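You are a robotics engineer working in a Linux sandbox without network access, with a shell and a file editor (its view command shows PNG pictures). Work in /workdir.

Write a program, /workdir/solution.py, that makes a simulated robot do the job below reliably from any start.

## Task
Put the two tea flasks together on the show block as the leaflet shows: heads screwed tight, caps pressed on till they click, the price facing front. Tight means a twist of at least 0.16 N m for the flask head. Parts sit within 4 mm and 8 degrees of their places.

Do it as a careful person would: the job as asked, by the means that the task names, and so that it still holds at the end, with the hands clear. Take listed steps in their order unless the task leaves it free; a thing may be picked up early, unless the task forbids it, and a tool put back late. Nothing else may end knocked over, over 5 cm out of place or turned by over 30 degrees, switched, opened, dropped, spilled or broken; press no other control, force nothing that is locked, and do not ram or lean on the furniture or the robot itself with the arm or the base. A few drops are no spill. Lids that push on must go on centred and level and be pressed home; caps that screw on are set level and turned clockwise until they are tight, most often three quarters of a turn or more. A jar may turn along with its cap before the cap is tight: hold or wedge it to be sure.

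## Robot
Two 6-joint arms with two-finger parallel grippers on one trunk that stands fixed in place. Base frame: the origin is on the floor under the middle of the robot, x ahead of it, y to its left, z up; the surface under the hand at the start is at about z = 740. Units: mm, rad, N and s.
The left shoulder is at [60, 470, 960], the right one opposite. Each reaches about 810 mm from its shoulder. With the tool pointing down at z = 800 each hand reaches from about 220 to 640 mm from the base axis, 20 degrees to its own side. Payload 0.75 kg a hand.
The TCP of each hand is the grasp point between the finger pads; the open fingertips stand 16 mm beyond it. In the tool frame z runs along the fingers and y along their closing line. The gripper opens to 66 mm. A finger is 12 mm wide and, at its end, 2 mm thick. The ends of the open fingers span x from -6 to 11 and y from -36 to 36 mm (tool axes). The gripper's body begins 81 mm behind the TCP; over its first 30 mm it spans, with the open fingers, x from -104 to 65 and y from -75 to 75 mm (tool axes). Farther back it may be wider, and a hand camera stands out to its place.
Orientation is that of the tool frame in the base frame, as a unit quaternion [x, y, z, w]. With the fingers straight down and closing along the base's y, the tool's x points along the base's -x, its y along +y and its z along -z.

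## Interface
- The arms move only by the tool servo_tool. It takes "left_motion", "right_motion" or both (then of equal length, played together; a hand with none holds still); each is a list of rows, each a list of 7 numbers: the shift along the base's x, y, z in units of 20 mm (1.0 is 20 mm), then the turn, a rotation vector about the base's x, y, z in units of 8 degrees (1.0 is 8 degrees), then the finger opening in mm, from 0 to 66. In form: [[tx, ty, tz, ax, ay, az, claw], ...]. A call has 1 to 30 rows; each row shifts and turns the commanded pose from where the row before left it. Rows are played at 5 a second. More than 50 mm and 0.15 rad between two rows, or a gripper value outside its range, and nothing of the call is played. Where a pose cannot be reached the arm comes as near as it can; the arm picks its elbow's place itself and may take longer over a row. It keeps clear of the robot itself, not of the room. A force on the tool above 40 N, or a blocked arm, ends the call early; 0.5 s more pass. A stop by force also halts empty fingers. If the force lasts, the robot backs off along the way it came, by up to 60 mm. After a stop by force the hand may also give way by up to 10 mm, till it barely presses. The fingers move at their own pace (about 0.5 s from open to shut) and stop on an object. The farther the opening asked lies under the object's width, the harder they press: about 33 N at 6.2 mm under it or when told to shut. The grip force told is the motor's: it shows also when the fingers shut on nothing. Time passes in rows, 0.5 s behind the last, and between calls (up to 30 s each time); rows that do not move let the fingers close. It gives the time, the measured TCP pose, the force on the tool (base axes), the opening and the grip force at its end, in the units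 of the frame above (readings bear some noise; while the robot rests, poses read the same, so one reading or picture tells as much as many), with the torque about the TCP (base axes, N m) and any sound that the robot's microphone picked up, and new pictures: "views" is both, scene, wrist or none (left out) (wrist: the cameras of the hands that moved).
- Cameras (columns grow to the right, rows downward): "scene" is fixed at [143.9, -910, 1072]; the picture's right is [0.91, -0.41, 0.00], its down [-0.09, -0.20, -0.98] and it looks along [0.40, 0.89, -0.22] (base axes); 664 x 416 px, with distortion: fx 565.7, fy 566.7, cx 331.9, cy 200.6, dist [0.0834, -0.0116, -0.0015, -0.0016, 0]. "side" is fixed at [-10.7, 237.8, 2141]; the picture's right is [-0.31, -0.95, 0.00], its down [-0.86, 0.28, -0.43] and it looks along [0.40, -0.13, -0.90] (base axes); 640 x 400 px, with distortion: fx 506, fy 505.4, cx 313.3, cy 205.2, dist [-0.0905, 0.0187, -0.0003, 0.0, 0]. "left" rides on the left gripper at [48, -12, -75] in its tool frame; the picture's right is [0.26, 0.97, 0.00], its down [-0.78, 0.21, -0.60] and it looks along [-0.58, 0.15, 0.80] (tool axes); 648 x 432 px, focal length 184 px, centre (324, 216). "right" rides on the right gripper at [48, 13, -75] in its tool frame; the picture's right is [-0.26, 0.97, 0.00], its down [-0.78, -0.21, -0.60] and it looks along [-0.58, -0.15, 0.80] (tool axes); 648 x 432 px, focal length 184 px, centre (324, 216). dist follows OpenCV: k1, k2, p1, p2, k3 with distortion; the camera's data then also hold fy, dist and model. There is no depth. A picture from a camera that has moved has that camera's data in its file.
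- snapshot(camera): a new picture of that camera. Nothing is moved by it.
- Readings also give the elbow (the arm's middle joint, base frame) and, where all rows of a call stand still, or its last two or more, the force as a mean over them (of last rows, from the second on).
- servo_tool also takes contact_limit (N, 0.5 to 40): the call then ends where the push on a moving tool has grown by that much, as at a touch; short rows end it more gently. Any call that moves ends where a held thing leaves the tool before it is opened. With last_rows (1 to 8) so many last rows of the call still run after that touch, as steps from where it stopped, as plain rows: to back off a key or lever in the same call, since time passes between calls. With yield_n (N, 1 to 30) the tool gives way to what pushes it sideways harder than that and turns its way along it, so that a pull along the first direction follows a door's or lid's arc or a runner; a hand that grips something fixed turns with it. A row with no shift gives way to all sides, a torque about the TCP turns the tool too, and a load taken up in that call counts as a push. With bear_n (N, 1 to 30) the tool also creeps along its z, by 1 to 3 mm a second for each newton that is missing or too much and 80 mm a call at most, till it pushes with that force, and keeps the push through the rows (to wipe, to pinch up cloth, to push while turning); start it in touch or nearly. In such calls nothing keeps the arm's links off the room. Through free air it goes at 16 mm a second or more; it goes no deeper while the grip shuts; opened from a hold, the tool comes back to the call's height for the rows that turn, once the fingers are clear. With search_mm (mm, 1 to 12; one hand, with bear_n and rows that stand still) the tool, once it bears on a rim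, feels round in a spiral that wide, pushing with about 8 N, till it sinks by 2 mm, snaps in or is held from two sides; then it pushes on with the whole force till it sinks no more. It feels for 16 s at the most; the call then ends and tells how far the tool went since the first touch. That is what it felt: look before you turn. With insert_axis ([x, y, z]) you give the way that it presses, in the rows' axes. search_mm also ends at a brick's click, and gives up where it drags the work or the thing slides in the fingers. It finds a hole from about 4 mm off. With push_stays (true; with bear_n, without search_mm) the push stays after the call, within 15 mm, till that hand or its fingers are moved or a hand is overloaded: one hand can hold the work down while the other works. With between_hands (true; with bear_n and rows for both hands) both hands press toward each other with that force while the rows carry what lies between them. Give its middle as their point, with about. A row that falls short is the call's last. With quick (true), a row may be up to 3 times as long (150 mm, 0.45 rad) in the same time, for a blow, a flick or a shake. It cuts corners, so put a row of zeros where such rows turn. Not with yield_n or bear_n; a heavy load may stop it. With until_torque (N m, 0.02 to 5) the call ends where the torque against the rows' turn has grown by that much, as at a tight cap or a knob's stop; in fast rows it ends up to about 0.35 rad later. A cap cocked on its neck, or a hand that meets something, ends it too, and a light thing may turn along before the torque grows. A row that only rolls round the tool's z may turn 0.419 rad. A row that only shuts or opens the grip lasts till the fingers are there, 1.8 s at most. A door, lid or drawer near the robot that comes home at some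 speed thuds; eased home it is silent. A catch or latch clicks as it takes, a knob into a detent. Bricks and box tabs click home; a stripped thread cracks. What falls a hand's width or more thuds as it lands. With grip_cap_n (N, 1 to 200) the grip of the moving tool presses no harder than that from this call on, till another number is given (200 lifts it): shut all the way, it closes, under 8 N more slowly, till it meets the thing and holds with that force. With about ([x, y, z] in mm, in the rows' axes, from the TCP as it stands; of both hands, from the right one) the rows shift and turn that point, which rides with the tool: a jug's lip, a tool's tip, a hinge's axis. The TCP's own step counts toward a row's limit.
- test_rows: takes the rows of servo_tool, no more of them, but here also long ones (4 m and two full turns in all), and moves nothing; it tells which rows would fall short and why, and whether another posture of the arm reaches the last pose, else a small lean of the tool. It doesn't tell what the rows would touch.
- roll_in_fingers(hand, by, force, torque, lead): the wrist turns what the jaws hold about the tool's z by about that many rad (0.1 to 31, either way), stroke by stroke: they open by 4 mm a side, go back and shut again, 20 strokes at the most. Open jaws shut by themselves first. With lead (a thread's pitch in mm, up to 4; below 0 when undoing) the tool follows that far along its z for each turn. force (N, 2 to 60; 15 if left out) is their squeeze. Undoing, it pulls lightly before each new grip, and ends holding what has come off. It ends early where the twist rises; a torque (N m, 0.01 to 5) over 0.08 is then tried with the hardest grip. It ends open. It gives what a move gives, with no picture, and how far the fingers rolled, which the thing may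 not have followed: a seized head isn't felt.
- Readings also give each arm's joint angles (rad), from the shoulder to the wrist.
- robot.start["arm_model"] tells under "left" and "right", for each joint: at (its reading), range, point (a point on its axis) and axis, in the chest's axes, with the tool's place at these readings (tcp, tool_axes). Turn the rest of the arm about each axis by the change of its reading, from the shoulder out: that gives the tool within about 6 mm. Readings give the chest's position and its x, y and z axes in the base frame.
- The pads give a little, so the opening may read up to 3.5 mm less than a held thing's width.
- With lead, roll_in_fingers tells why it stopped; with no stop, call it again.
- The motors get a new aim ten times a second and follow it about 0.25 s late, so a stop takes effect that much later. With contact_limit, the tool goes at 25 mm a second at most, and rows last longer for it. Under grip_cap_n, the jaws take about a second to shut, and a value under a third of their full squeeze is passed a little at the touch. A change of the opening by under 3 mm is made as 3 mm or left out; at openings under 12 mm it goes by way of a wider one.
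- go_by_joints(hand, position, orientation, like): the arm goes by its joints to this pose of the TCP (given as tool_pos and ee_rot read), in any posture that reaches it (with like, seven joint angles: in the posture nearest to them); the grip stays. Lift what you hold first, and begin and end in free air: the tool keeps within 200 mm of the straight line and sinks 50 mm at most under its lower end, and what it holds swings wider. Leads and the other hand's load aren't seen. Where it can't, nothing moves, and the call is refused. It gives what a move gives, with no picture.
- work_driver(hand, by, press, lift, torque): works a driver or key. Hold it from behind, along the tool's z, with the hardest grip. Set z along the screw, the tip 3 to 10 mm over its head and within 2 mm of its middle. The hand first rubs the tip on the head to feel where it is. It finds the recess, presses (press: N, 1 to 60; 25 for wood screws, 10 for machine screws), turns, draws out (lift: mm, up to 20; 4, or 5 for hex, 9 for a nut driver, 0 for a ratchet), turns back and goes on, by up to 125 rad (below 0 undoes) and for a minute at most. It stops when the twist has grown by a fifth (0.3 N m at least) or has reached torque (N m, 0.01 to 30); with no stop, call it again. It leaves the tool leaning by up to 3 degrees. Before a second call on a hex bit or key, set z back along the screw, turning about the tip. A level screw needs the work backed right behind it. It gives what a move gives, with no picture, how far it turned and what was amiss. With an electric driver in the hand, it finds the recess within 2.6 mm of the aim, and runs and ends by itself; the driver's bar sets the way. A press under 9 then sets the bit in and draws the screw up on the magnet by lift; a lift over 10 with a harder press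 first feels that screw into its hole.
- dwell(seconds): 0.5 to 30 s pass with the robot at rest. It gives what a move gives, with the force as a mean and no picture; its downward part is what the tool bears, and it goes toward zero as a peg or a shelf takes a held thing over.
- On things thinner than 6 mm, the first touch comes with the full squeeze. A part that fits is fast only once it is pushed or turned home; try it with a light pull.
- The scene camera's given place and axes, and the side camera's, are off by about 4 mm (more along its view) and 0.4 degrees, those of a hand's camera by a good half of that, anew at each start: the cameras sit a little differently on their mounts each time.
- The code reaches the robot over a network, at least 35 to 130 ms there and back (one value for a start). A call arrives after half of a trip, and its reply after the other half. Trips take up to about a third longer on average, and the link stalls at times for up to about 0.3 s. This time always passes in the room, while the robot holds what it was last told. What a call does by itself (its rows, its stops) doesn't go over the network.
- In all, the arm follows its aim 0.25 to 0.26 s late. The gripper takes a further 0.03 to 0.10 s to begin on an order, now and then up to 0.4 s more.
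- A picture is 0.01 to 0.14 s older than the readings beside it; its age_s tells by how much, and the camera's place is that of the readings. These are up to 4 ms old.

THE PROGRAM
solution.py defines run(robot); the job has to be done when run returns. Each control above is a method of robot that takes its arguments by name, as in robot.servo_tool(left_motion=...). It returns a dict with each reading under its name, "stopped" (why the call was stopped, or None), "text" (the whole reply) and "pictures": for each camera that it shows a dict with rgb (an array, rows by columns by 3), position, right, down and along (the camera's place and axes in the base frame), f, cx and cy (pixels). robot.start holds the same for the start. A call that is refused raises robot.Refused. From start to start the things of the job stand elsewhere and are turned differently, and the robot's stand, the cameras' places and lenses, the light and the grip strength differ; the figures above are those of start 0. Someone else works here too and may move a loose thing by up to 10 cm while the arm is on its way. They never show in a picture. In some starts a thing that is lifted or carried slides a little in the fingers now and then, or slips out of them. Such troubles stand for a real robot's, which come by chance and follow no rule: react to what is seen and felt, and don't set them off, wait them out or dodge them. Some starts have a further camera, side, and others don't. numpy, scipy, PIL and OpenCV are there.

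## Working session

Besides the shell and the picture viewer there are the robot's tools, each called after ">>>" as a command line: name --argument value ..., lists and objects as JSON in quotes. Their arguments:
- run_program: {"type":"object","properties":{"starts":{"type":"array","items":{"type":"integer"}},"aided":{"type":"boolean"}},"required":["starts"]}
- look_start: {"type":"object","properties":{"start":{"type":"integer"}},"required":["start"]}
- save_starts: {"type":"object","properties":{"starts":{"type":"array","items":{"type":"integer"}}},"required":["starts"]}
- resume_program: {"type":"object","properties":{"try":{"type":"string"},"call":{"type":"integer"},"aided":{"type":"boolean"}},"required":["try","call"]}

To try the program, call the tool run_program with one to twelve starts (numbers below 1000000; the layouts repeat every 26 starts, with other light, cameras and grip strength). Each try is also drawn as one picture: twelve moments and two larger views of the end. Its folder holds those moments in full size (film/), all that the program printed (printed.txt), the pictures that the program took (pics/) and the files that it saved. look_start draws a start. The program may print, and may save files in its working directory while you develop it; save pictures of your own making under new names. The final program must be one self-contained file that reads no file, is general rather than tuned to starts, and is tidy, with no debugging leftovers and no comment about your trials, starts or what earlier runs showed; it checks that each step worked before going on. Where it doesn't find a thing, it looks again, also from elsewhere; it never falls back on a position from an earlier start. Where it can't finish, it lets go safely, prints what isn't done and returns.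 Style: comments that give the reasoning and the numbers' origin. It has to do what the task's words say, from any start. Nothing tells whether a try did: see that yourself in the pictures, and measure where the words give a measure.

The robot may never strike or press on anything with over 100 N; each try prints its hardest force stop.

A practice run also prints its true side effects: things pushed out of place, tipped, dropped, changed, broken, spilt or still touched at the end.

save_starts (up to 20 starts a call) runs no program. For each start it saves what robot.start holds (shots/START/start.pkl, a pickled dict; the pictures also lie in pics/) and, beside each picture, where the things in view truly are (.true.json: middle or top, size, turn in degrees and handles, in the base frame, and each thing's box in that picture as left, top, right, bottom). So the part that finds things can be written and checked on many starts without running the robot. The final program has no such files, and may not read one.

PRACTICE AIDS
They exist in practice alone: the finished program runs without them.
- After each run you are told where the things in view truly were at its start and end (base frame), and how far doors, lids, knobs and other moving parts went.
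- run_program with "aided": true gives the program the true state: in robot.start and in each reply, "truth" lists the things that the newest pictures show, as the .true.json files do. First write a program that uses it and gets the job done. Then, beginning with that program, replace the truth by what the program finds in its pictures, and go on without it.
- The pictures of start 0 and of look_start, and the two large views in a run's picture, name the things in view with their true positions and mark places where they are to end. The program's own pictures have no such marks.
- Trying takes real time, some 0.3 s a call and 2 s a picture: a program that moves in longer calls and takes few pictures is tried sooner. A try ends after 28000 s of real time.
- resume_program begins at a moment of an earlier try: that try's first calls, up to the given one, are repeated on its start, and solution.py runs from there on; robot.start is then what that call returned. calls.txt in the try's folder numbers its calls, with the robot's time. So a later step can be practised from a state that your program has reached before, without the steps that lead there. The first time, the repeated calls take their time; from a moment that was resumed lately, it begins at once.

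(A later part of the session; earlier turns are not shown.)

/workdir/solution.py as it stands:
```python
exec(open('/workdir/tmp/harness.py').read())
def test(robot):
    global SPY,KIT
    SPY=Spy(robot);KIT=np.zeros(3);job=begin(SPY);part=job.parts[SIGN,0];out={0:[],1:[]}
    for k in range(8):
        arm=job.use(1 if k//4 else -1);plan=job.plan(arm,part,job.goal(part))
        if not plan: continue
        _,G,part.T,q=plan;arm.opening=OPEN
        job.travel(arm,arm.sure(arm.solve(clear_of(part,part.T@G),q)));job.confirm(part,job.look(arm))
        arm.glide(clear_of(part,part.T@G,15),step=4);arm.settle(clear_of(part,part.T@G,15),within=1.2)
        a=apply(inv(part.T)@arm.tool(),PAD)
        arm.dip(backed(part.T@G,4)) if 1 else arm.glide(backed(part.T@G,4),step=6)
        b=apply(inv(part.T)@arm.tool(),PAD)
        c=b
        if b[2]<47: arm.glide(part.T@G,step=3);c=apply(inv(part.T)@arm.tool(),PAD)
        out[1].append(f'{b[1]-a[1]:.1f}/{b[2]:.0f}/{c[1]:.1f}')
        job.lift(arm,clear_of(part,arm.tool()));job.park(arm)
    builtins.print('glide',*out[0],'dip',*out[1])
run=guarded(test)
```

```bash
cd /workdir; cat src/h_job.py
```

```text
# ----------------------------------------------------------------------------
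# The job.
# ----------------------------------------------------------------------------
FINGERTIPS = np.array([9.0, 0.0, 16.0])     # the corner of the shut fingers that touches first when they lean
TURNING_HEIGHT = {FLASK: 130.5, HEAD: 14.0}     # of the pads; on a flask they take the neck, above the ring
TURNING_WIDTH = {FLASK: 39.0, HEAD: HEAD.width}
HIDDEN = 55 * DEG                           # a loop this near to pointing away from the camera is behind its flask


class Job(Hands):
    def mate(self, part):
        return self.parts.get((STACK[part.kind][0], part.side))

    def goal(self, part):
        """Where the part belongs, by where its mate stands now. Loops point straight outward."""
        mate, height = self.mate(part), STACK[part.kind][1] - part.sunk
        foot = mate.T[:3, 3] if mate else apply(self.block, SEATS.get(part.side, SLOT))
        return pose(foot + height * EZ, self.block[:3, :3]) @ spin(part.side * np.pi / 2)

    # -- putting a part in its place -------------------------------------------

    def find(self, part):
        """Look for a part whose whereabouts are not known; one that was offered up may be in its place."""
        pictures = []
        for picture in self.tour(part.side or 1):
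            pictures.append(picture)
            if part.offered:
                part.T = self.goal(part)
                self.seated(part, picture)
            if part.T is not None or self.spot(part, pictures[-4:], FOUND):
                return
        if not self.spot(part, pictures, LIKELY):
            part.not_at = []
            raise Trouble(f'the {part.name} is nowhere to be seen')

    def check_placed(self, arm, part, picture):
        """Sharpen the pose of a part in its place. Where one camera misses it, the other hand's has a look."""
        if self.confirm(part, picture):
            return
        other = self.arms[-arm.side]
        there = self.confirm(part, self.inspect(other, part.middle))
        self.park(other)
        if not there:
            for lost in [part] + [p for p in self.parts.values() if p.placed and self.mate(p) is part]:
                lost.T, lost.placed, lost.finished = None, False, False
            raise Trouble(f'the {part.name} is not in its place')

    def fetch(self, part):
        """Take the part so that it can go to its place, or else move it to where it can be taken so."""
        goal = self.goal(part)
        own = min(self.arms.values(), key=lambda arm: np.linalg.norm(arm.base()[:3, 3] - goal[:3, 3]))
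        arms = [own, self.arms[-own.side]]
        for arm in arms[:1] if part.side else arms:
            plan = self.plan(self.use(arm.side), part, goal)
            if plan:
                self.pick(arm, part, plan)
                return

        def detours():
            start = part.T
            for arm in arms:
                for rest in self.rests(part, [own, arm]):
                    plan = self.plan(arm, part, rest)
                    part.T = rest
                    onward = plan and self.plan(own, part, goal)
                    part.T = start
                    if onward:
                        yield 1 / (plan[0] + onward[0]), (arm, plan, rest)

        _, detour = best_of(itertools.islice(detours(), 12), 1 / 6)
        if detour is None:
            picture = self.inspect(self.use(1 if part.middle[1] > 0 else -1), part.middle)
            if not self.confirm(part, picture, 0.55):   # something else may have been taken for it
                self.lose(part, picture)
            raise Trouble(f'the {part.name} cannot be taken where it lies')
        arm, plan, rest = detour
        if self.pick(self.use(arm.side), part, plan) and not self.set_down(arm, rest):
            self.put_aside(arm)

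    def line_up(self, arm, offset):
        """Bring the held part to that offset from its place, by sight of it and its mate; gives the tool's pose."""
        part, mate = arm.held, self.mate(arm.held)
        for k in range(4):
            picture = self.look(arm)
            self.check_held(arm, picture)
            if mate:
                self.check_placed(arm, mate, picture)
            elif picture.support < 0.5:         # the board and the block do not both fit
                self.watch_block(arm, picture)
            T, foot = self.goal(part) @ offset @ inv(arm.in_hand), arm.in_hand[:3, 3]
            if k == 0:
                arm.glide(T, step=5)
            elif arm.near(T, foot, 0.9):
                break
            else:
                arm.settle(T, foot, 0.7)
        return arm.tool()

    def lower(self, arm, lined_up, height, wiggle=0):
        """Lower the held part to that height over its place; gives the height at which it is then seen.
        The joints are so soft that a part which lands on a rim presses with a few newtons only."""
        def over(tool):
            return apply(tool, arm.in_hand[:3, 3])[2] - self.goal(arm.held)[2, 3]

        T = shifted(lined_up, (height - over(lined_up)) * EZ)
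        arm.glide(T, step=3, free=False)
        if wiggle:
            arm.play(arm.sure(arm.follow([shifted(T, by) for by in circle(wiggle, 0, 12)] + [T] * 2)), free=False)
        self.check_held(arm, self.look(arm))
        return over(arm.tool())

    def onto_mate(self, arm, spun):
        """Lower a part the first 8 mm, then all the way; True if it got there. If it lands on a rim, it is
        tried again a little nearer or farther, since a camera errs most along its view."""
        part, depth, forward = arm.held, STACK[arm.held.kind][2], np.cross(arm.tool()[:3, 1], EZ)
        # The fingers on a strainer's rim meet the neck, so it slides the last bit by itself.
        stages = [(depth - 8, max(depth - 8, 0) + 3), (2.5, 9) if part.kind is STRAINER else (-1.5, 3)][:1 + (depth > 8)]
        askew = (4 if part.kind in (HEAD, CAP) else 8) * DEG    # a head that is let go cocked can spring off
        for ahead in (0, -1.5, 1.5):
            aside = self.goal(part)[:3, :3].T @ forward * ahead
            lined_up = self.line_up(arm, shifted(spun, (depth + 6) * EZ + aside))
            if all(any(self.lower(arm, lined_up, height, wiggle) < enough for wiggle in (0, 1.5, 2.5))
                   for height, enough in stages) and lean(arm.tool() @ arm.in_hand) < askew:
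                return True
            arm.glide(shifted(lined_up, 12 * EZ))
        return False

    def into_slot(self, arm):
        """Lower the sign between its slot's sloping lips. Held, it jams there at a degree of twist; let go, it
        slides home. From the top of a lip it would fall over, so it has to be seen well below their ridge."""
        depth = STACK[SIGN][2]
        for across in (-0.7, -1.5, 0.3, -2.3, 1.2):     # the hand drifts a little outward as it sinks
            lined_up = self.line_up(arm, pose((across, 0, depth + 6)))
            if self.lower(arm, lined_up, depth - 7) < depth - 1.8:
                return True
            arm.glide(shifted(lined_up, 12 * EZ))
        return False

    def insert(self, arm):
        """Put the held part in its place, and see that it sits."""
        part = arm.held
        spun = self.hover(arm, self.goal(part), STACK[part.kind][2] + 25)
        if spun is None:
            return self.put_aside(arm)
        part.offered = True
        if not (self.into_slot(arm) if part.kind is SIGN else self.onto_mate(arm, spun)):
            raise Trouble(f'the {part.name} does not go in')
        self.release(arm)
        part.T = self.goal(part) @ spun
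        if self.seated(part, self.look(arm)):
            return
        # A head that is on its thread would bring the flask along if it were taken up again, so make sure.
        part.T = self.goal(part) @ spun if part.T is None else part.T
        picture = self.inspect(arm, part.middle)
        if self.mate(part):
            self.check_placed(arm, self.mate(part), picture)
        if not self.seated(part, picture):
            raise Trouble(f'the {part.name} does not sit right')

    def seated(self, part, picture):
        """Whether the part is level and down on its mate, which centres it; if not, it is to be taken up again."""
        goal = self.goal(part)
        free = freedom((1.5, 1.5, 1.5), (2, 2, 0 if part.kind.round else 4))
        score, T = best_of(sightings_near(part, [picture], self.things(part), free, 4))
        # A bare neck passes for a strainer with scores up to 0.5; for the other parts its colour is wrong.
        off = T[:3, 3] - goal[:3, 3] if score > (0.57 if part.kind is STRAINER else 0.5) else None
        leeway = (7.5 if part.kind is SIGN else 5) * DEG    # the sign leans by up to 5 degrees in its slot
        sits = off is not None and np.hypot(*off[:2]) < 5.5 and abs(off[2]) < 3 and lean(T) < leeway
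        part.T = levelled(T, goal[2, 3]) if sits else None if off is None else T
        part.placed, part.finished = sits, sits and part.kind not in (RING, HEAD, CAP)
        return sits

    # -- turning ---------------------------------------------------------------

    def turning_stance(self, arm, part, span, reach):
        """(tilt, middle azimuth, span, postures) for strokes about the part's axis. Friction in a stretched
        arm reads as force and would trip the 40 N stop, so a wrist that is to press keeps within less reach."""
        foot, options = pose(part.T[:3, 3]), []
        ahead = heading(foot[:3, 3] - arm.base()[:3, 3])
        for tilt, aside, share in itertools.product(range(35, 81, 5), (0, -12, 12, -24, 24), (1, 0.7, 0.45)):
            poses = [foot @ grasp(TURNING_HEIGHT[part.kind], ahead + aside * DEG + a * share * span, tilt * DEG)
                     for a in np.linspace(0.5, -0.5, 9)]
            for path in filter(None, (arm.follow(poses, q) for q in arm.solve(poses[0]))):
                cost = max(strain(q, reach) + arm.dislike(q) for q in path) + 6 * (1 - share) + abs(aside) / 24
                options.append((cost, (tilt * DEG, ahead + aside * DEG, share * span, path)))
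        for _, stance in sorted(options, key=lambda option: option[0]):
            if self.clearance(arm, stance[3][::2], OPEN, cap=5) > 1.5:
                return stance
        raise Trouble(f'the {arm.name} hand cannot turn the {part.name}')

    def reach_round(self, arm, part, T, q):
        """Bring the open hand to the pose T at the part: round its axis if it is there already."""
        arm.opening = OPEN
        near = np.linalg.norm(apply(arm.tool(), PAD) - apply(T, PAD)) < 15
        path = arm.line(T, 20) if near else None
        if path and np.abs(path[-1] - q).max() < 0.5:
            arm.play(path)
        else:
            self.withdraw(arm, part)
            self.travel(arm, arm.sure(arm.solve(clear_of(part, T), q)))
            before = part.T
            self.check_placed(arm, part, self.look(arm))
            T = shifted(T, part.T[:3, 3] - before[:3, 3])
            arm.settle(clear_of(part, T), within=2)
            arm.glide(T)
        arm.settle(T, within=1.5)

    def stroke(self, arm, part, stance, angle, press):
        """Grip, turn clockwise by that angle while pressing down, and let go; gives the turn made."""
        tilt, middle, span, path = stance
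        foot = part.T[:3, 3]
        self.reach_round(arm, part, pose(foot) @ grasp(TURNING_HEIGHT[part.kind], middle + angle / 2, tilt),
                         path[round((1 - angle / span) * 4)])
        arm.grip(0, 30)
        if arm.gap < TURNING_WIDTH[part.kind] - 7:
            raise Trouble(f'the fingers shut without the {part.name}')
        start, foot = arm.tool(), part.T[:3, 3]
        # The flask has play on the block; a small shift with each stroke works it to the middle of its seat.
        centring = (apply(self.block, SEATS[part.side]) - foot).clip(-0.7, 0.7) * [1, 1, 0]
        end = shifted(turned(start, -angle * EZ, foot), centring)
        if press:
            arm.play([arm.q] * (2 + press // 5), -press * EZ, free=False)
        arm.glide(end, step=16, push=-press * EZ, free=False)
        if press:
            arm.play([arm.sure(arm.solve(end, arm.q))] * 3, free=False)
        arm.grip(OPEN)
        return -twist(arm.tool(), start)[5]

    def turn(self, arm, part, stance, angle, press):
        """Turn the part clockwise in even strokes, and draw back; gives the turn made."""
        span, made = stance[2], 0
        for strokes_left in range(int(abs(angle) / span + 0.95) or 1, 0, -1):
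            step = self.stroke(arm, part, stance, np.clip((angle - made) / strokes_left, -span, span), press)
            made += step
            if press:
                part.sink_to(min(part.sunk + PITCH * step / (2 * np.pi), HEAD_TRAVEL))
            self.check_placed(arm, part, self.look(arm))
        self.withdraw(arm, part)
        return made

    def see_loop(self, ring, picture):
        """Measure where the ring's loop points. If it is not seen it is behind the flask, and is taken to be
        at the clockwise end of that stretch, so that no turn overshoots."""
        head = self.parts[HEAD, ring.side]
        self.confirm(head if head.placed else self.mate(ring), picture)
        score, T = by_loop(ring.at(self.goal(ring)), [picture], self.things(ring))
        ring.T = pose(T[:3, 3]) @ spin(heading(T[:3, 0]) if score > 0.35 else heading(T[:3, 3] - picture.eye) - HIDDEN)
        return score > 0.35

    def loop_error(self, ring):
        """How far the loop has to turn clockwise to point outward."""
        return wrap(heading(ring.T[:3, 0]) - heading(self.goal(ring)[:3, 0]))

    def point_loop(self, arm, ring):
        """Turn the flask, and the ring with it, till the loop points outward: by the neck while that is bare,
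        else by the head, and then hardly backward, so as not to undo it."""
        head, stance, seen = self.parts[HEAD, ring.side], None, True
        handle, back = (head, 12 * DEG) if head.placed else (self.mate(ring), np.pi)
        for _ in range(7):
            if seen and abs(self.loop_error(ring)) < 3.5 * DEG:
                return
            stance = stance or self.turning_stance(arm, handle, 60 * DEG, 572)
            self.turn(arm, handle, stance, (self.loop_error(ring) + back) % (2 * np.pi) - back, 0)
            seen = self.see_loop(ring, self.inspect(arm, ring.middle))
        raise Trouble(f'the {ring.name} does not follow its flask')

    def depth_seen(self, head, picture):
        """How far the head is seen to have sunk on its flask, to about a millimetre; 0 if it is not made out."""
        score, T = best_of(sightings_near(head, [picture], self.things(head), freedom(2, (0.3, 0.3, 0)), 3))
        return max(self.mate(head).T[2, 3] + STACK[HEAD][1] - T[2, 3], 0) if score > 0.35 else 0

    def screw(self, arm, head):
        """Screw the head tight, then go on turning, flask and all, till the loop points outward again.

        The other hand cannot reach this seat to hold the flask, so the turning hand wedges it down.
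        The flask then slips on its boot at about 0.055 N m + 8.8 mm times the press: 14 N hold it
        while the head runs down, and a loop that follows the hand under 20 N or more shows that the
        head has borne over 0.23 N m.
        """
        ring, mark = self.parts[RING, head.side], None
        wide, narrow = self.turning_stance(arm, head, 60 * DEG, 555), self.turning_stance(arm, head, 26 * DEG, 548)
        for attempt in range(10):
            if head.tight:
                return self.point_loop(arm, ring)
            if mark is None:                    # run the head down, or bring the loop round into sight
                turn = self.turn(arm, head, wide, 2 * np.pi * max((HEAD_TRAVEL - head.sunk) / PITCH, 1 / 3), 14)
            else:                               # after a setback, keep farther from the force stop
                turn = self.turn(arm, head, narrow, 52 * DEG, max(24 - 2 * len(arm.shunned), 20))
            picture = self.inspect(arm, ring.middle)
            seen = self.see_loop(ring, picture)
            if not head.threaded:               # a head that is stuck cocked would take its flask along too
                depth = self.depth_seen(head, picture)
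                head.threaded = depth > HEAD_TRAVEL - 2
                if not head.threaded:
                    head.sink_to(depth)
                    if attempt < 2:
                        continue
                    head.placed = False
                    raise Trouble(f'the thread of the {head.name} has not taken')
            loop = heading(ring.T[:3, 0])
            # Over two strokes, a share of 0.68 means that the flask followed all through the second.
            head.tight = seen and mark is not None and wrap(mark - loop) > 0.68 * turn > 20 * DEG
            in_sight_for = (loop - heading(ring.middle - picture.eye) - HIDDEN) % (2 * np.pi)
            mark = loop if seen and in_sight_for > 55 * DEG else None
        raise Trouble(f'the {head.name} does not get tight')

    # -- pressing --------------------------------------------------------------

    def click(self, arm, cap):
        """Press the cap's middle with the shut fingertips, harder and harder, till it is heard to click."""
        if cap.sunk:
            return
        ahead = heading(cap.T[:3, 3] - arm.base()[:3, 3])

        def touch(azimuth, tilt, over):
            return pose(cap.T[:3, 3]) @ grasp(CAP.height + over, azimuth, tilt, FINGERTIPS)

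        def clicked():
            return 'snap' in arm.heard or 'click' in arm.heard

        stances = [(strain(q, 548) + arm.dislike(q) + tilt / 20, ahead + aside * DEG, tilt * DEG, q)
                   for tilt in range(30, 71, 5) for aside in (0, -15, 15, -30, 30)
                   for q in arm.solve(touch(ahead + aside * DEG, tilt * DEG, 0))]
        _, azimuth, tilt, q = arm.sure(min(stances, key=lambda stance: stance[0], default=None))
        arm.opening = OPEN
        self.travel(arm, arm.sure(arm.solve(touch(azimuth, tilt, 22), q)))
        self.check_placed(arm, cap, self.look(arm))
        arm.grip(0, 30)
        # The 40 N stop acts a quarter of a second late, so a brisk push gets some 20 N further.
        for forces, rows in ((range(12, 41, 4), 2), ([48], 5), ([62], 5)):
            arm.glide(touch(azimuth, tilt, 4))
            arm.settle(touch(azimuth, tilt, 4), FINGERTIPS, 0.8)
            arm.heard = ''
            with contextlib.suppress(Stopped):
                arm.glide(touch(azimuth, tilt, -1), step=3, free=False)
                q = arm.q
                for force in forces:
                    if not clicked():
                        arm.play([q] * rows, -force * EZ, free=False)
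                arm.play([q] * 4, free=False)
            if clicked():
                cap.sink_to(CAP_TRAVEL)
            arm.glide(touch(azimuth, tilt, 22))
            if cap.sunk:
                return arm.grip(OPEN)
        raise Trouble(f'the {cap.name} does not click')

    # -- the whole of it -------------------------------------------------------

    def advance(self, part):
        holder = next((arm for arm in self.arms.values() if arm.held), None)
        if holder and (holder.held is not part or part.setbacks > 2):     # a fresh grip may do better
            self.put_aside(holder)
        elif holder:
            self.insert(holder)
        elif part.T is None:
            self.find(part)
        elif not part.placed:
            if part.kind is SIGN:               # its slot has little play, so the block is measured anew
                self.inspect(self.use(1), self.goal(part)[:3, 3])
            self.fetch(part)
        else:
            {RING: self.point_loop, HEAD: self.screw, CAP: self.click}[part.kind](self.use(part.side), part)
            part.finished = True

    def review(self):
        """Look the finished display over; True if the later work has left the earlier as it was."""
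        for side in (1, -1):
            arm, ring = self.use(side), self.parts[RING, side]
            picture = self.inspect(arm, ring.middle)
            ring.finished = self.see_loop(ring, picture) and abs(self.loop_error(ring)) < 5.5 * DEG
            for key in ((CAP, side), (SIGN, 0)):
                self.check_placed(arm, self.parts[key], picture)
        self.park(arm)
        return not self.undone()

    def undone(self):
        return [part for part in self.parts.values() if not part.finished]

    def recover(self):
        """Get the hands into free air after a setback, and forget the place of what has left the fingers."""
        for arm in self.arms.values():
            arm.shunned.append(arm.q)
            if arm.held and not self.holds(arm):
                arm.held.T, arm.held = None, None
            if arm.held:
                arm.held.setbacks += 1
                if self.clearance(arm, [arm.q], arm.gap, apply(arm.in_hand, arm.held.kind.skin)) < 10:
                    self.lift(arm, shifted(arm.tool(), (STACK[arm.held.kind][2] + 12) * EZ))
                arm.jump(arm.order)
            elif not self.parked(arm):
                arm.grip(OPEN)
                self.lift(arm, backed(arm.tool(), 45))
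                self.park(arm)

    def work(self):
        """Do the parts in the leaflet's order. A part takes three steps at most when all goes well."""
        upset, steps = False, collections.Counter()
        while True:
            part = next(iter(self.undone()), None)
            steps[part] += 1
            if steps[part] > 20:
                raise Trouble(f'the {part.name if part else "last look"} failed again and again')
            try:
                if upset:
                    self.recover()
                if part:
                    self.advance(part)
                elif self.review():
                    return
                upset = False
            except Trouble as trouble:
                print(f'Trying again: {trouble}.')
                upset = True
            if part and part.finished:
                for arm in self.arms.values():
                    arm.shunned = []

    def let_go(self):
        """Set down what is held and get the hands clear, as far as that can be done."""
        with contextlib.suppress(Trouble):
            self.recover()
        for arm in self.arms.values():
            with contextlib.suppress(Trouble):
                if arm.held:
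                    self.put_aside(arm)
                self.park(arm)


def overviews(robot):
    """Pictures that may show the whole kit: those of the start, then new ones."""
    cameras = [name for name in ('scene', 'side', 'left', 'right') if name in robot.start['pictures']]
    yield from (robot.start['pictures'][name] for name in cameras)
    yield from (robot.snapshot(camera=name)['pictures'][name] for name in cameras)


def begin(robot):
    """A job whose arms are calibrated on the kit; None if the kit is not found."""
    for overview in overviews(robot):
        try:
            job = Job(robot, locate_kit(Picture(overview)))
            job.survey()
            return job
        except Trouble as trouble:
            print(f'Looking again: {trouble}.')
    return None


def run(robot):
    job = begin(robot)
    if job is None:
        print('Nothing is done: the kit was not found.')
        return
    try:
        job.work()
        print('Done: both flasks and the price sign stand on the show block.')
    except Trouble as trouble:
        job.let_go()
        print(f'Given up: {trouble}. Not done: {", ".join(part.name for part in job.undone()) or "that look"}.')
```

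```bash
cd /workdir; printf "exec(open('/workdir/tmp/harness.py').read())\nrun=guarded(whole)\n" > solution.py; cat solution.py
```

```text
exec(open('/workdir/tmp/harness.py').read())
run=guarded(whole)
```

>>> run_program --starts '[120,130,131,132,133,134,135,136,137,138,139,140]' --aided true

```text
start 120: the program ran to its end; ended at 1272 s after 702 calls; force stops 0; side effects: none; picture: runs/036_start120/film.png
truly, at the start (base frame, mm): flask boot middle [367.0, 103.0, 758.0], turned -112.0 degrees; tea flask middle [643.0, 150.0, 813.0], turned -90.0 degrees; tea strainer middle [709.0, 229.0, 773.0], turned 74.0 degrees; carry ring middle [484.0, 125.0, 759.0], turned 0.0 degrees; flask boot middle [302.0, -120.0, 753.0], turned 152.0 degrees; tea flask middle [643.0, -250.0, 813.0], turned -90.0 degrees; tea strainer middle [551.0, -381.0, 773.0], turned 90.0 degrees; carry ring middle [484.0, -225.0, 759.0], turned 0.0 degrees; price sign middle [428.0, -50.0, 772.0], turned -90.0 degrees; flask head middle [643.0, 330.0, 766.0], turned -90.0 degrees; spout cap middle [466.0, 340.0, 757.0], turned -38.0 degrees; flask head middle [649.0, -397.0, 766.0], turned 40.0 degrees; spout cap middle [473.0, -420.0, 757.0], turned -90.0 degrees; blue kit board middle [553.0, -50.0, 750.0], turned -90.0 degrees; show block middle [576.0, -50.0, 760.0], turned -90.0 degrees
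truly, at the end (base frame, mm): flask boot middle [591.0, 8.0, 773.0], turned -68.0 degrees; tea flask middle [591.0, 8.0, 829.0], turned -51.0 degrees; tea strainer middle [590.0, 8.0, 877.0], turned 54.0 degrees; carry ring middle [591.0, 18.0, 879.0], turned 89.0 degrees; flask boot middle [590.0, -111.0, 773.0], turned 58.0 degrees; tea flask middle [590.0, -112.0, 829.0], turned -79.0 degrees; tea strainer middle [591.0, -111.0, 877.0], turned 115.0 degrees; carry ring middle [591.0, -122.0, 879.0], turned -88.0 degrees; price sign middle [531.0, -51.0, 784.0], turned -90.0 degrees; flask head middle [591.0, 8.0, 902.0], turned 11.0 degrees; spout cap middle [591.0, 8.0, 918.0], turned -58.0 degrees; flask head middle [590.0, -112.0, 902.0], turned -110.0 degrees; spout cap middle [590.0, -112.0, 918.0], turned -70.0 degrees; grey tub middle [418.0, -725.0, 760.0], turned -90.0 degrees; security tag middle [248.0, -740.0, 750.0], turned -110.0 degrees; blue kit board middle [553.0, -50.0, 750.0], turned -90.0 degrees
[702 1272s] Done: both flasks and the price sign stand on the show block.

start 130: the program ran to its end; ended at 1120 s after 692 calls; force stops 0; side effects: none; picture: runs/036_start130/film.png
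truly, at the start (base frame, mm): flask boot middle [404.0, 378.0, 761.0], turned -73.0 degrees; tea flask middle [648.0, 217.0, 813.0], turned 51.0 degrees; tea strainer middle [561.0, 357.0, 773.0], turned 26.0 degrees; carry ring middle [484.0, 175.0, 759.0], turned 0.0 degrees; flask boot middle [323.0, -113.0, 753.0], turned 39.0 degrees; tea flask middle [634.0, -217.0, 813.0], turned 39.0 degrees; tea strainer middle [709.0, -303.0, 773.0], turned -123.0 degrees; carry ring middle [484.0, -175.0, 759.0], turned 0.0 degrees; price sign middle [428.0, 0.0, 772.0], turned -90.0 degrees; flask head middle [649.0, 393.0, 766.0], turned -23.0 degrees; spout cap middle [473.0, 370.0, 757.0], turned -90.0 degrees; flask head middle [659.0, -396.0, 766.0], turned 137.0 degrees; spout cap middle [473.0, -370.0, 757.0], turned -90.0 degrees; blue kit board middle [553.0, 0.0, 750.0], turned -90.0 degrees; show block middle [576.0, 0.0, 760.0], turned -90.0 degrees
truly, at the end (base frame, mm): flask boot middle [592.0, 59.0, 773.0], turned 177.0 degrees; tea flask middle [592.0, 60.0, 829.0], turned 27.0 degrees; tea strainer middle [592.0, 60.0, 877.0], turned 22.0 degrees; carry ring middle [592.0, 71.0, 879.0], turned 87.0 degrees; flask boot middle [590.0, -62.0, 773.0], turned -47.0 degrees; tea flask middle [590.0, -63.0, 829.0], turned 47.0 degrees; tea strainer middle [591.0, -64.0, 877.0], turned -105.0 degrees; carry ring middle [590.0, -74.0, 879.0], turned -90.0 degrees; price sign middle [530.0, -1.0, 784.0], turned -90.0 degrees; flask head middle [592.0, 60.0, 902.0], turned 153.0 degrees; spout cap middle [592.0, 60.0, 918.0], turned -116.0 degrees; flask head middle [590.0, -63.0, 902.0], turned -14.0 degrees; spout cap middle [590.0, -63.0, 918.0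], turned -61.0 degrees; grey tub middle [418.0, -675.0, 760.0], turned -90.0 degrees; security tag middle [248.0, -690.0, 750.0], turned -110.0 degrees; blue kit board middle [553.0, 0.0, 750.0], turned -90.0 degrees
[692 1120s] Done: both flasks and the price sign stand on the show block.

start 131: the program ran to its end; ended at 1282 s after 727 calls; force stops 0; side effects: none; picture: runs/036_start131/film.png
truly, at the start (base frame, mm): flask boot middle [403.0, 238.0, 761.0], turned 90.0 degrees; tea flask middle [663.0, 138.0, 813.0], turned 148.0 degrees; tea strainer middle [700.0, 233.0, 773.0], turned 120.0 degrees; carry ring middle [484.0, 125.0, 759.0], turned 0.0 degrees; flask boot middle [379.0, -249.0, 760.0], turned -120.0 degrees; tea flask middle [628.0, -233.0, 813.0], turned -37.0 degrees; tea strainer middle [531.0, -413.0, 773.0], turned -101.0 degrees; carry ring middle [484.0, -225.0, 759.0], turned 0.0 degrees; price sign middle [428.0, -50.0, 772.0], turned -90.0 degrees; flask head middle [643.0, 330.0, 766.0], turned -90.0 degrees; spout cap middle [473.0, 320.0, 757.0], turned -90.0 degrees; flask head middle [643.0, -430.0, 766.0], turned -90.0 degrees; spout cap middle [473.0, -420.0, 757.0], turned -90.0 degrees; blue kit board middle [553.0, -50.0, 750.0], turned -90.0 degrees; show block middle [576.0, -50.0, 760.0], turned -90.0 degrees
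truly, at the end (base frame, mm): flask boot middle [592.0, 9.0, 773.0], turned -11.0 degrees; tea flask middle [592.0, 8.0, 829.0], turned -157.0 degrees; tea strainer middle [591.0, 8.0, 877.0], turned 97.0 degrees; carry ring middle [592.0, 18.0, 879.0], turned 88.0 degrees; flask boot middle [590.0, -110.0, 773.0], turned 148.0 degrees; tea flask middle [591.0, -110.0, 829.0], turned -7.0 degrees; tea strainer middle [591.0, -109.0, 877.0], turned -42.0 degrees; carry ring middle [591.0, -120.0, 879.0], turned -89.0 degrees; price sign middle [532.0, -50.0, 784.0], turned -90.0 degrees; flask head middle [592.0, 8.0, 902.0], turned 11.0 degrees; spout cap middle [592.0, 8.0, 918.0], turned -111.0 degrees; flask head middle [591.0, -110.0, 902.0], turned 151.0 degrees; spout cap middle [591.0, -110.0, 918.0], turned -78.0 degrees; grey tub middle [418.0, -725.0, 760.0], turned -90.0 degrees; security tag middle [248.0, -740.0, 750.0], turned -110.0 degrees; blue kit board middle [553.0, -50.0, 750.0], turned -90.0 degrees
[727 1282s] Done: both flasks and the price sign stand on the show block.

start 132: the program ran to its end; ended at 1279 s after 777 calls; force stops 0; side effects: none; picture: runs/036_start132/film.png
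truly, at the start (base frame, mm): flask boot middle [368.0, 189.0, 758.0], turned 103.0 degrees; tea flask middle [651.0, 192.0, 813.0], turned 77.0 degrees; tea strainer middle [548.0, 352.0, 773.0], turned -124.0 degrees; carry ring middle [484.0, 175.0, 759.0], turned 0.0 degrees; flask boot middle [473.0, -275.0, 761.0], turned -90.0 degrees; tea flask middle [654.0, -210.0, 813.0], turned 64.0 degrees; tea strainer middle [557.0, -410.0, 773.0], turned -98.0 degrees; carry ring middle [484.0, -175.0, 759.0], turned 0.0 degrees; price sign middle [428.0, 0.0, 772.0], turned -90.0 degrees; flask head middle [643.0, 380.0, 766.0], turned -90.0 degrees; spout cap middle [473.0, 370.0, 757.0], turned -90.0 degrees; flask head middle [655.0, -395.0, 766.0], turned 178.0 degrees; spout cap middle [463.0, -380.0, 757.0], turned -123.0 degrees; blue kit board middle [553.0, 0.0, 750.0], turned -90.0 degrees; show block middle [576.0, 0.0, 760.0], turned -90.0 degrees
truly, at the end (base frame, mm): flask boot middle [591.0, 61.0, 773.0], turned -57.0 degrees; tea flask middle [591.0, 61.0, 829.0], turned 67.0 degrees; tea strainer middle [590.0, 61.0, 877.0], turned -84.0 degrees; carry ring middle [591.0, 73.0, 879.0], turned 90.0 degrees; flask boot middle [589.0, -61.0, 773.0], turned -165.0 degrees; tea flask middle [589.0, -62.0, 829.0], turned 89.0 degrees; tea strainer middle [589.0, -61.0, 877.0], turned -36.0 degrees; carry ring middle [589.0, -71.0, 879.0], turned -91.0 degrees; price sign middle [532.0, 0.0, 784.0], turned -90.0 degrees; flask head middle [591.0, 61.0, 902.0], turned 89.0 degrees; spout cap middle [591.0, 61.0, 918.0], turned -119.0 degrees; flask head middle [589.0, -62.0, 902.0], turned 59.0 degrees; spout cap middle [589.0, -62.0, 918.0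], turned -92.0 degrees; grey tub middle [418.0, -675.0, 760.0], turned -90.0 degrees; blue kit board middle [553.0, 0.0, 750.0], turned -90.0 degrees; show block middle [575.0, 0.0, 760.0], turned -90.0 degrees
[109 200s] the right arm stopped: stopped in row 7 (right hand): the held thing left th
[134 247s] the right arm stopped: stopped in row 8 (right hand): the held thing left th
[777 1279s] Done: both flasks and the price sign stand on the show block.

start 133: the program ran to its end; ended at 1259 s after 726 calls; force stops 0; side effects: none; picture: runs/036_start133/film.png
truly, at the start (base frame, mm): flask boot middle [311.0, 135.0, 753.0], turned -42.0 degrees; tea flask middle [643.0, 150.0, 813.0], turned -90.0 degrees; tea strainer middle [563.0, 189.0, 773.0], turned -156.0 degrees; carry ring middle [484.0, 125.0, 759.0], turned 0.0 degrees; flask boot middle [372.0, -234.0, 759.0], turned -124.0 degrees; tea flask middle [643.0, -250.0, 813.0], turned -90.0 degrees; tea strainer middle [558.0, -337.0, 773.0], turned 130.0 degrees; carry ring middle [484.0, -225.0, 759.0], turned 0.0 degrees; price sign middle [428.0, -50.0, 772.0], turned -90.0 degrees; flask head middle [643.0, 330.0, 766.0], turned -90.0 degrees; spout cap middle [473.0, 320.0, 757.0], turned -90.0 degrees; flask head middle [630.0, -413.0, 766.0], turned -169.0 degrees; spout cap middle [464.0, -438.0, 757.0], turned 38.0 degrees; blue kit board middle [553.0, -50.0, 750.0], turned -90.0 degrees; show block middle [575.0, -50.0, 760.0], turned -90.0 degrees
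truly, at the end (base frame, mm): flask boot middle [590.0, 8.0, 773.0], turned -117.0 degrees; tea flask middle [590.0, 7.0, 829.0], turned -49.0 degrees; tea strainer middle [590.0, 8.0, 877.0], turned 112.0 degrees; carry ring middle [592.0, 19.0, 879.0], turned 85.0 degrees; flask boot middle [590.0, -110.0, 773.0], turned 150.0 degrees; tea flask middle [591.0, -110.0, 829.0], turned -83.0 degrees; tea strainer middle [590.0, -109.0, 877.0], turned 136.0 degrees; carry ring middle [591.0, -120.0, 879.0], turned -89.0 degrees; price sign middle [530.0, -51.0, 784.0], turned -90.0 degrees; flask head middle [590.0, 7.0, 902.0], turned 12.0 degrees; spout cap middle [590.0, 7.0, 918.0], turned -111.0 degrees; flask head middle [591.0, -110.0, 902.0], turned 48.0 degrees; spout cap middle [591.0, -110.0, 918.0], turned 78.0 degrees; grey tub middle [418.0, -725.0, 760.0], turned -90.0 degrees; blue kit board middle [553.0, -50.0, 750.0], turned -90.0 degrees; show block middle [575.0, -51.0, 760.0], turned -90.0 degrees
[726 1259s] Done: both flasks and the price sign stand on the show block.

start 134: the program ran to its end; ended at 1260 s after 700 calls; force stops 0; side effects: none; picture: runs/036_start134/film.png
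truly, at the start (base frame, mm): flask boot middle [379.0, 77.0, 760.0], turned 5.0 degrees; tea flask middle [624.0, 158.0, 813.0], turned -81.0 degrees; tea strainer middle [528.0, 321.0, 773.0], turned 61.0 degrees; carry ring middle [484.0, 125.0, 759.0], turned 0.0 degrees; flask boot middle [310.0, -205.0, 753.0], turned 177.0 degrees; tea flask middle [643.0, -250.0, 813.0], turned -90.0 degrees; tea strainer middle [678.0, -367.0, 773.0], turned -13.0 degrees; carry ring middle [484.0, -225.0, 759.0], turned 0.0 degrees; price sign middle [428.0, -50.0, 772.0], turned -90.0 degrees; flask head middle [643.0, 330.0, 766.0], turned -90.0 degrees; spout cap middle [463.0, 302.0, 757.0], turned -80.0 degrees; flask head middle [643.0, -430.0, 766.0], turned -90.0 degrees; spout cap middle [473.0, -420.0, 757.0], turned -90.0 degrees; blue kit board middle [553.0, -50.0, 750.0], turned -90.0 degrees; show block middle [576.0, -50.0, 760.0], turned -90.0 degrees
truly, at the end (base frame, mm): flask boot middle [592.0, 10.0, 773.0], turned -24.0 degrees; tea flask middle [592.0, 10.0, 829.0], turned -85.0 degrees; tea strainer middle [592.0, 11.0, 877.0], turned 63.0 degrees; carry ring middle [592.0, 21.0, 879.0], turned 91.0 degrees; flask boot middle [591.0, -111.0, 773.0], turned 56.0 degrees; tea flask middle [591.0, -112.0, 829.0], turned -80.0 degrees; tea strainer middle [591.0, -111.0, 877.0], turned 3.0 degrees; carry ring middle [591.0, -123.0, 879.0], turned -89.0 degrees; price sign middle [533.0, -51.0, 784.0], turned -90.0 degrees; flask head middle [592.0, 10.0, 902.0], turned 154.0 degrees; spout cap middle [592.0, 10.0, 918.0], turned -100.0 degrees; flask head middle [591.0, -112.0, 902.0], turned 112.0 degrees; spout cap middle [591.0, -112.0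, 918.0], turned -61.0 degrees; grey tub middle [418.0, -725.0, 760.0], turned -90.0 degrees; blue kit board middle [553.0, -50.0, 750.0], turned -90.0 degrees; show block middle [576.0, -51.0, 760.0], turned -90.0 degrees
[700 1260s] Done: both flasks and the price sign stand on the show block.

start 135: the program ran to its end; ended at 1235 s after 738 calls; force stops 0; side effects: none; picture: runs/036_start135/film.png
truly, at the start (base frame, mm): flask boot middle [375.0, 119.0, 759.0], turned -120.0 degrees; tea flask middle [643.0, 150.0, 813.0], turned -90.0 degrees; tea strainer middle [539.0, 290.0, 773.0], turned -4.0 degrees; carry ring middle [484.0, 125.0, 759.0], turned 0.0 degrees; flask boot middle [391.0, -246.0, 761.0], turned 51.0 degrees; tea flask middle [643.0, -250.0, 813.0], turned -90.0 degrees; tea strainer middle [565.0, -472.0, 773.0], turned 119.0 degrees; carry ring middle [484.0, -225.0, 759.0], turned 0.0 degrees; price sign middle [428.0, -50.0, 772.0], turned -90.0 degrees; flask head middle [643.0, 330.0, 766.0], turned -90.0 degrees; spout cap middle [473.0, 320.0, 757.0], turned -90.0 degrees; flask head middle [662.0, -438.0, 766.0], turned -177.0 degrees; spout cap middle [478.0, -431.0, 757.0], turned -146.0 degrees; blue kit board middle [553.0, -50.0, 750.0], turned -90.0 degrees; show block middle [575.0, -50.0, 760.0], turned -90.0 degrees
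truly, at the end (base frame, mm): flask boot middle [592.0, 10.0, 773.0], turned 157.0 degrees; tea flask middle [593.0, 10.0, 829.0], turned -101.0 degrees; tea strainer middle [593.0, 10.0, 877.0], turned -26.0 degrees; carry ring middle [593.0, 21.0, 879.0], turned 91.0 degrees; flask boot middle [590.0, -111.0, 773.0], turned -50.0 degrees; tea flask middle [590.0, -112.0, 829.0], turned -77.0 degrees; tea strainer middle [590.0, -112.0, 877.0], turned 133.0 degrees; carry ring middle [590.0, -123.0, 879.0], turned -89.0 degrees; price sign middle [530.0, -51.0, 784.0], turned -91.0 degrees; flask head middle [593.0, 10.0, 902.0], turned 2.0 degrees; spout cap middle [593.0, 10.0, 918.0], turned -112.0 degrees; flask head middle [590.0, -112.0, 902.0], turned 59.0 degrees; spout cap middle [590.0, -112.0, 918.0], turned -131.0 degrees; grey tub middle [418.0, -725.0, 760.0], turned -90.0 degrees; security tag middle [248.0, -740.0, 750.0], turned -110.0 degrees; blue kit board middle [553.0, -50.0, 750.0], turned -90.0 degrees
[738 1235s] Done: both flasks and the price sign stand on the show block.

start 136: the program ran to its end; ended at 1223 s after 716 calls; force stops 0; side effects: none; picture: runs/036_start136/film.png
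truly, at the start (base frame, mm): flask boot middle [388.0, 407.0, 761.0], turned 137.0 degrees; tea flask middle [643.0, 250.0, 813.0], turned -90.0 degrees; tea strainer middle [570.0, 424.0, 773.0], turned -156.0 degrees; carry ring middle [484.0, 225.0, 759.0], turned 0.0 degrees; flask boot middle [384.0, -97.0, 761.0], turned -61.0 degrees; tea flask middle [663.0, -135.0, 813.0], turned -120.0 degrees; tea strainer middle [605.0, -232.0, 773.0], turned -29.0 degrees; carry ring middle [484.0, -125.0, 759.0], turned 0.0 degrees; price sign middle [428.0, 50.0, 772.0], turned -90.0 degrees; flask head middle [643.0, 430.0, 766.0], turned -90.0 degrees; spout cap middle [473.0, 420.0, 757.0], turned -90.0 degrees; flask head middle [643.0, -330.0, 766.0], turned -90.0 degrees; spout cap middle [473.0, -320.0, 757.0], turned -90.0 degrees; blue kit board middle [553.0, 50.0, 750.0], turned -90.0 degrees; show block middle [576.0, 50.0, 760.0], turned -90.0 degrees
truly, at the end (base frame, mm): flask boot middle [591.0, 112.0, 773.0], turned -31.0 degrees; tea flask middle [591.0, 112.0, 829.0], turned -105.0 degrees; tea strainer middle [590.0, 112.0, 877.0], turned 172.0 degrees; carry ring middle [591.0, 122.0, 879.0], turned 90.0 degrees; flask boot middle [592.0, -8.0, 773.0], turned 179.0 degrees; tea flask middle [593.0, -9.0, 829.0], turned -110.0 degrees; tea strainer middle [593.0, -9.0, 877.0], turned 14.0 degrees; carry ring middle [593.0, -21.0, 879.0], turned -89.0 degrees; price sign middle [532.0, 52.0, 784.0], turned -90.0 degrees; flask head middle [591.0, 112.0, 902.0], turned 65.0 degrees; spout cap middle [591.0, 112.0, 918.0], turned -110.0 degrees; flask head middle [593.0, -9.0, 902.0], turned 61.0 degrees; spout cap middle [593.0, -9.0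, 918.0], turned -69.0 degrees; grey tub middle [418.0, -625.0, 760.0], turned -90.0 degrees; security tag middle [248.0, -640.0, 750.0], turned -110.0 degrees; blue kit board middle [553.0, 50.0, 750.0], turned -90.0 degrees
[716 1223s] Done: both flasks and the price sign stand on the show block.

start 137: the program ran to its end; ended at 1290 s after 736 calls; force stops 0; side effects: none; picture: runs/036_start137/film.png
truly, at the start (base frame, mm): flask boot middle [389.0, 284.0, 761.0], turned -166.0 degrees; tea flask middle [646.0, 134.0, 813.0], turned -78.0 degrees; tea strainer middle [575.0, 295.0, 773.0], turned -61.0 degrees; carry ring middle [484.0, 125.0, 759.0], turned 0.0 degrees; flask boot middle [385.0, -270.0, 761.0], turned -169.0 degrees; tea flask middle [643.0, -250.0, 813.0], turned -90.0 degrees; tea strainer middle [558.0, -338.0, 773.0], turned -148.0 degrees; carry ring middle [484.0, -225.0, 759.0], turned 0.0 degrees; price sign middle [428.0, -50.0, 772.0], turned -90.0 degrees; flask head middle [659.0, 322.0, 766.0], turned 46.0 degrees; spout cap middle [473.0, 320.0, 757.0], turned -90.0 degrees; flask head middle [663.0, -400.0, 766.0], turned 92.0 degrees; spout cap middle [473.0, -420.0, 757.0], turned -90.0 degrees; blue kit board middle [553.0, -50.0, 750.0], turned -90.0 degrees; show block middle [576.0, -50.0, 760.0], turned -90.0 degrees
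truly, at the end (base frame, mm): flask boot middle [592.0, 10.0, 773.0], turned 80.0 degrees; tea flask middle [593.0, 10.0, 829.0], turned -38.0 degrees; tea strainer middle [592.0, 11.0, 877.0], turned -174.0 degrees; carry ring middle [593.0, 21.0, 879.0], turned 88.0 degrees; flask boot middle [591.0, -112.0, 773.0], turned 90.0 degrees; tea flask middle [591.0, -113.0, 829.0], turned -63.0 degrees; tea strainer middle [590.0, -113.0, 877.0], turned -115.0 degrees; carry ring middle [590.0, -123.0, 879.0], turned -91.0 degrees; price sign middle [531.0, -50.0, 784.0], turned -90.0 degrees; flask head middle [593.0, 10.0, 902.0], turned 160.0 degrees; spout cap middle [593.0, 10.0, 918.0], turned -115.0 degrees; flask head middle [591.0, -113.0, 902.0], turned -43.0 degrees; spout cap middle [591.0, -113.0, 918.0], turned -61.0 degrees; grey tub middle [418.0, -725.0, 760.0], turned -90.0 degrees; security tag middle [248.0, -740.0, 750.0], turned -110.0 degrees; blue kit board middle [553.0, -50.0, 750.0], turned -90.0 degrees
[736 1290s] Done: both flasks and the price sign stand on the show block.

start 138: the program ran to its end; ended at 1451 s after 792 calls; force stops 0; side effects: none; picture: runs/036_start138/film.png
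truly, at the start (base frame, mm): flask boot middle [379.0, 222.0, 760.0], turned -158.0 degrees; tea flask middle [644.0, 169.0, 813.0], turned -76.0 degrees; tea strainer middle [770.0, 291.0, 758.0], turned 99.0 degrees; carry ring middle [484.0, 125.0, 759.0], turned 0.0 degrees; flask boot middle [337.0, -138.0, 753.0], turned -124.0 degrees; tea flask middle [627.0, -263.0, 813.0], turned 175.0 degrees; tea strainer middle [699.0, -363.0, 773.0], turned 115.0 degrees; carry ring middle [484.0, -225.0, 759.0], turned 0.0 degrees; price sign middle [428.0, -50.0, 772.0], turned -90.0 degrees; flask head middle [635.0, 346.0, 766.0], turned 92.0 degrees; spout cap middle [492.0, 324.0, 757.0], turned 38.0 degrees; flask head middle [643.0, -430.0, 766.0], turned -90.0 degrees; spout cap middle [466.0, -411.0, 757.0], turned -18.0 degrees; blue kit board middle [553.0, -50.0, 750.0], turned -90.0 degrees; show block middle [576.0, -50.0, 760.0], turned -90.0 degrees
truly, at the end (base frame, mm): flask boot middle [591.0, 10.0, 773.0], turned -117.0 degrees; tea flask middle [591.0, 11.0, 829.0], turned -33.0 degrees; tea strainer middle [591.0, 11.0, 877.0], turned 128.0 degrees; carry ring middle [591.0, 22.0, 879.0], turned 90.0 degrees; flask boot middle [589.0, -109.0, 773.0], turned 111.0 degrees; tea flask middle [589.0, -109.0, 829.0], turned -170.0 degrees; tea strainer middle [589.0, -109.0, 877.0], turned 140.0 degrees; carry ring middle [589.0, -120.0, 879.0], turned -89.0 degrees; price sign middle [530.0, -49.0, 784.0], turned -90.0 degrees; flask head middle [591.0, 11.0, 902.0], turned -173.0 degrees; spout cap middle [591.0, 11.0, 918.0], turned 17.0 degrees; flask head middle [589.0, -109.0, 902.0], turned 128.0 degrees; spout cap middle [589.0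, -109.0, 918.0], turned 3.0 degrees; grey tub middle [418.0, -725.0, 760.0], turned -90.0 degrees; blue kit board middle [553.0, -50.0, 750.0], turned -90.0 degrees; show block middle [575.0, -50.0, 760.0], turned -90.0 degrees
[35 72s] the left arm stopped: stopped in row 6 (left hand): the held thing left the 
[242 461s] the left arm cannot go that way.
[792 1451s] Done: both flasks and the price sign stand on the show block.

start 139: the program ran to its end; ended at 1529 s after 846 calls; force stops 0; side effects: none; picture: runs/036_start139/film.png
truly, at the start (base frame, mm): flask boot middle [430.0, 35.0, 761.0], turned 122.0 degrees; tea flask middle [643.0, 150.0, 813.0], turned -90.0 degrees; tea strainer middle [720.0, 272.0, 773.0], turned -32.0 degrees; carry ring middle [484.0, 125.0, 759.0], turned 0.0 degrees; flask boot middle [373.0, -147.0, 759.0], turned 93.0 degrees; tea flask middle [631.0, -243.0, 813.0], turned 101.0 degrees; tea strainer middle [702.0, -328.0, 773.0], turned 65.0 degrees; carry ring middle [484.0, -225.0, 759.0], turned 0.0 degrees; price sign middle [428.0, -50.0, 772.0], turned -90.0 degrees; flask head middle [625.0, 349.0, 766.0], turned -56.0 degrees; spout cap middle [476.0, 336.0, 757.0], turned 106.0 degrees; flask head middle [655.0, -404.0, 766.0], turned 93.0 degrees; spout cap middle [473.0, -420.0, 757.0], turned -90.0 degrees; blue kit board middle [553.0, -50.0, 750.0], turned -90.0 degrees; show block middle [576.0, -50.0, 760.0], turned -90.0 degrees
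truly, at the end (base frame, mm): flask boot middle [593.0, 10.0, 773.0], turned 82.0 degrees; tea flask middle [594.0, 10.0, 829.0], turned -97.0 degrees; tea strainer middle [593.0, 10.0, 877.0], turned -42.0 degrees; carry ring middle [593.0, 21.0, 879.0], turned 89.0 degrees; flask boot middle [592.0, -111.0, 773.0], turned -148.0 degrees; tea flask middle [593.0, -111.0, 829.0], turned 111.0 degrees; tea strainer middle [592.0, -112.0, 877.0], turned 83.0 degrees; carry ring middle [592.0, -123.0, 879.0], turned -89.0 degrees; price sign middle [532.0, -51.0, 784.0], turned -91.0 degrees; flask head middle [594.0, 10.0, 902.0], turned -172.0 degrees; spout cap middle [594.0, 10.0, 918.0], turned 87.0 degrees; flask head middle [592.0, -111.0, 902.0], turned -48.0 degrees; spout cap middle [592.0, -111.0, 918.0], turned -62.0 degrees; grey tub middle [418.0, -725.0, 760.0], turned -90.0 degrees; blue kit board middle [553.0, -50.0, 750.0], turned -90.0 degrees; show block middle [576.0, -51.0, 760.0], turned -91.0 degrees
[518 961s] the left carry ring does not follow its flask.
[846 1529s] Done: both flasks and the price sign stand on the show block.

start 140: the program ran to its end; ended at 1415 s after 794 calls; force stops 0; side effects: none; picture: runs/036_start140/film.png
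truly, at the start (base frame, mm): flask boot middle [376.0, 113.0, 760.0], turned 159.0 degrees; tea flask middle [643.0, 150.0, 813.0], turned -90.0 degrees; tea strainer middle [583.0, 234.0, 773.0], turned 24.0 degrees; carry ring middle [484.0, 125.0, 759.0], turned 0.0 degrees; flask boot middle [501.0, -338.0, 761.0], turned -52.0 degrees; tea flask middle [631.0, -255.0, 813.0], turned -145.0 degrees; tea strainer middle [775.0, -310.0, 758.0], turned -90.0 degrees; carry ring middle [484.0, -225.0, 759.0], turned 0.0 degrees; price sign middle [428.0, -50.0, 772.0], turned -90.0 degrees; flask head middle [643.0, 330.0, 766.0], turned -90.0 degrees; spout cap middle [476.0, 337.0, 757.0], turned 71.0 degrees; flask head middle [643.0, -430.0, 766.0], turned -90.0 degrees; spout cap middle [473.0, -420.0, 757.0], turned -90.0 degrees; blue kit board middle [553.0, -50.0, 750.0], turned -90.0 degrees; show block middle [576.0, -50.0, 760.0], turned -90.0 degrees
truly, at the end (base frame, mm): flask boot middle [590.0, 9.0, 773.0], turned 159.0 degrees; tea flask middle [590.0, 9.0, 829.0], turned -28.0 degrees; tea strainer middle [590.0, 7.0, 877.0], turned 87.0 degrees; carry ring middle [591.0, 19.0, 879.0], turned 85.0 degrees; flask boot middle [591.0, -111.0, 773.0], turned -124.0 degrees; tea flask middle [591.0, -112.0, 829.0], turned -124.0 degrees; tea strainer middle [591.0, -112.0, 877.0], turned 18.0 degrees; carry ring middle [591.0, -123.0, 879.0], turned -89.0 degrees; price sign middle [531.0, -51.0, 784.0], turned -90.0 degrees; flask head middle [590.0, 9.0, 902.0], turned 137.0 degrees; spout cap middle [590.0, 9.0, 918.0], turned 59.0 degrees; flask head middle [591.0, -112.0, 902.0], turned 131.0 degrees; spout cap middle [591.0, -112.0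, 918.0], turned -61.0 degrees; grey tub middle [418.0, -725.0, 760.0], turned -90.0 degrees; security tag middle [248.0, -740.0, 750.0], turned -110.0 degrees; blue kit board middle [553.0, -50.0, 750.0], turned -90.0 degrees
[794 1415s] Done: both flasks and the price sign stand on the show block.
```

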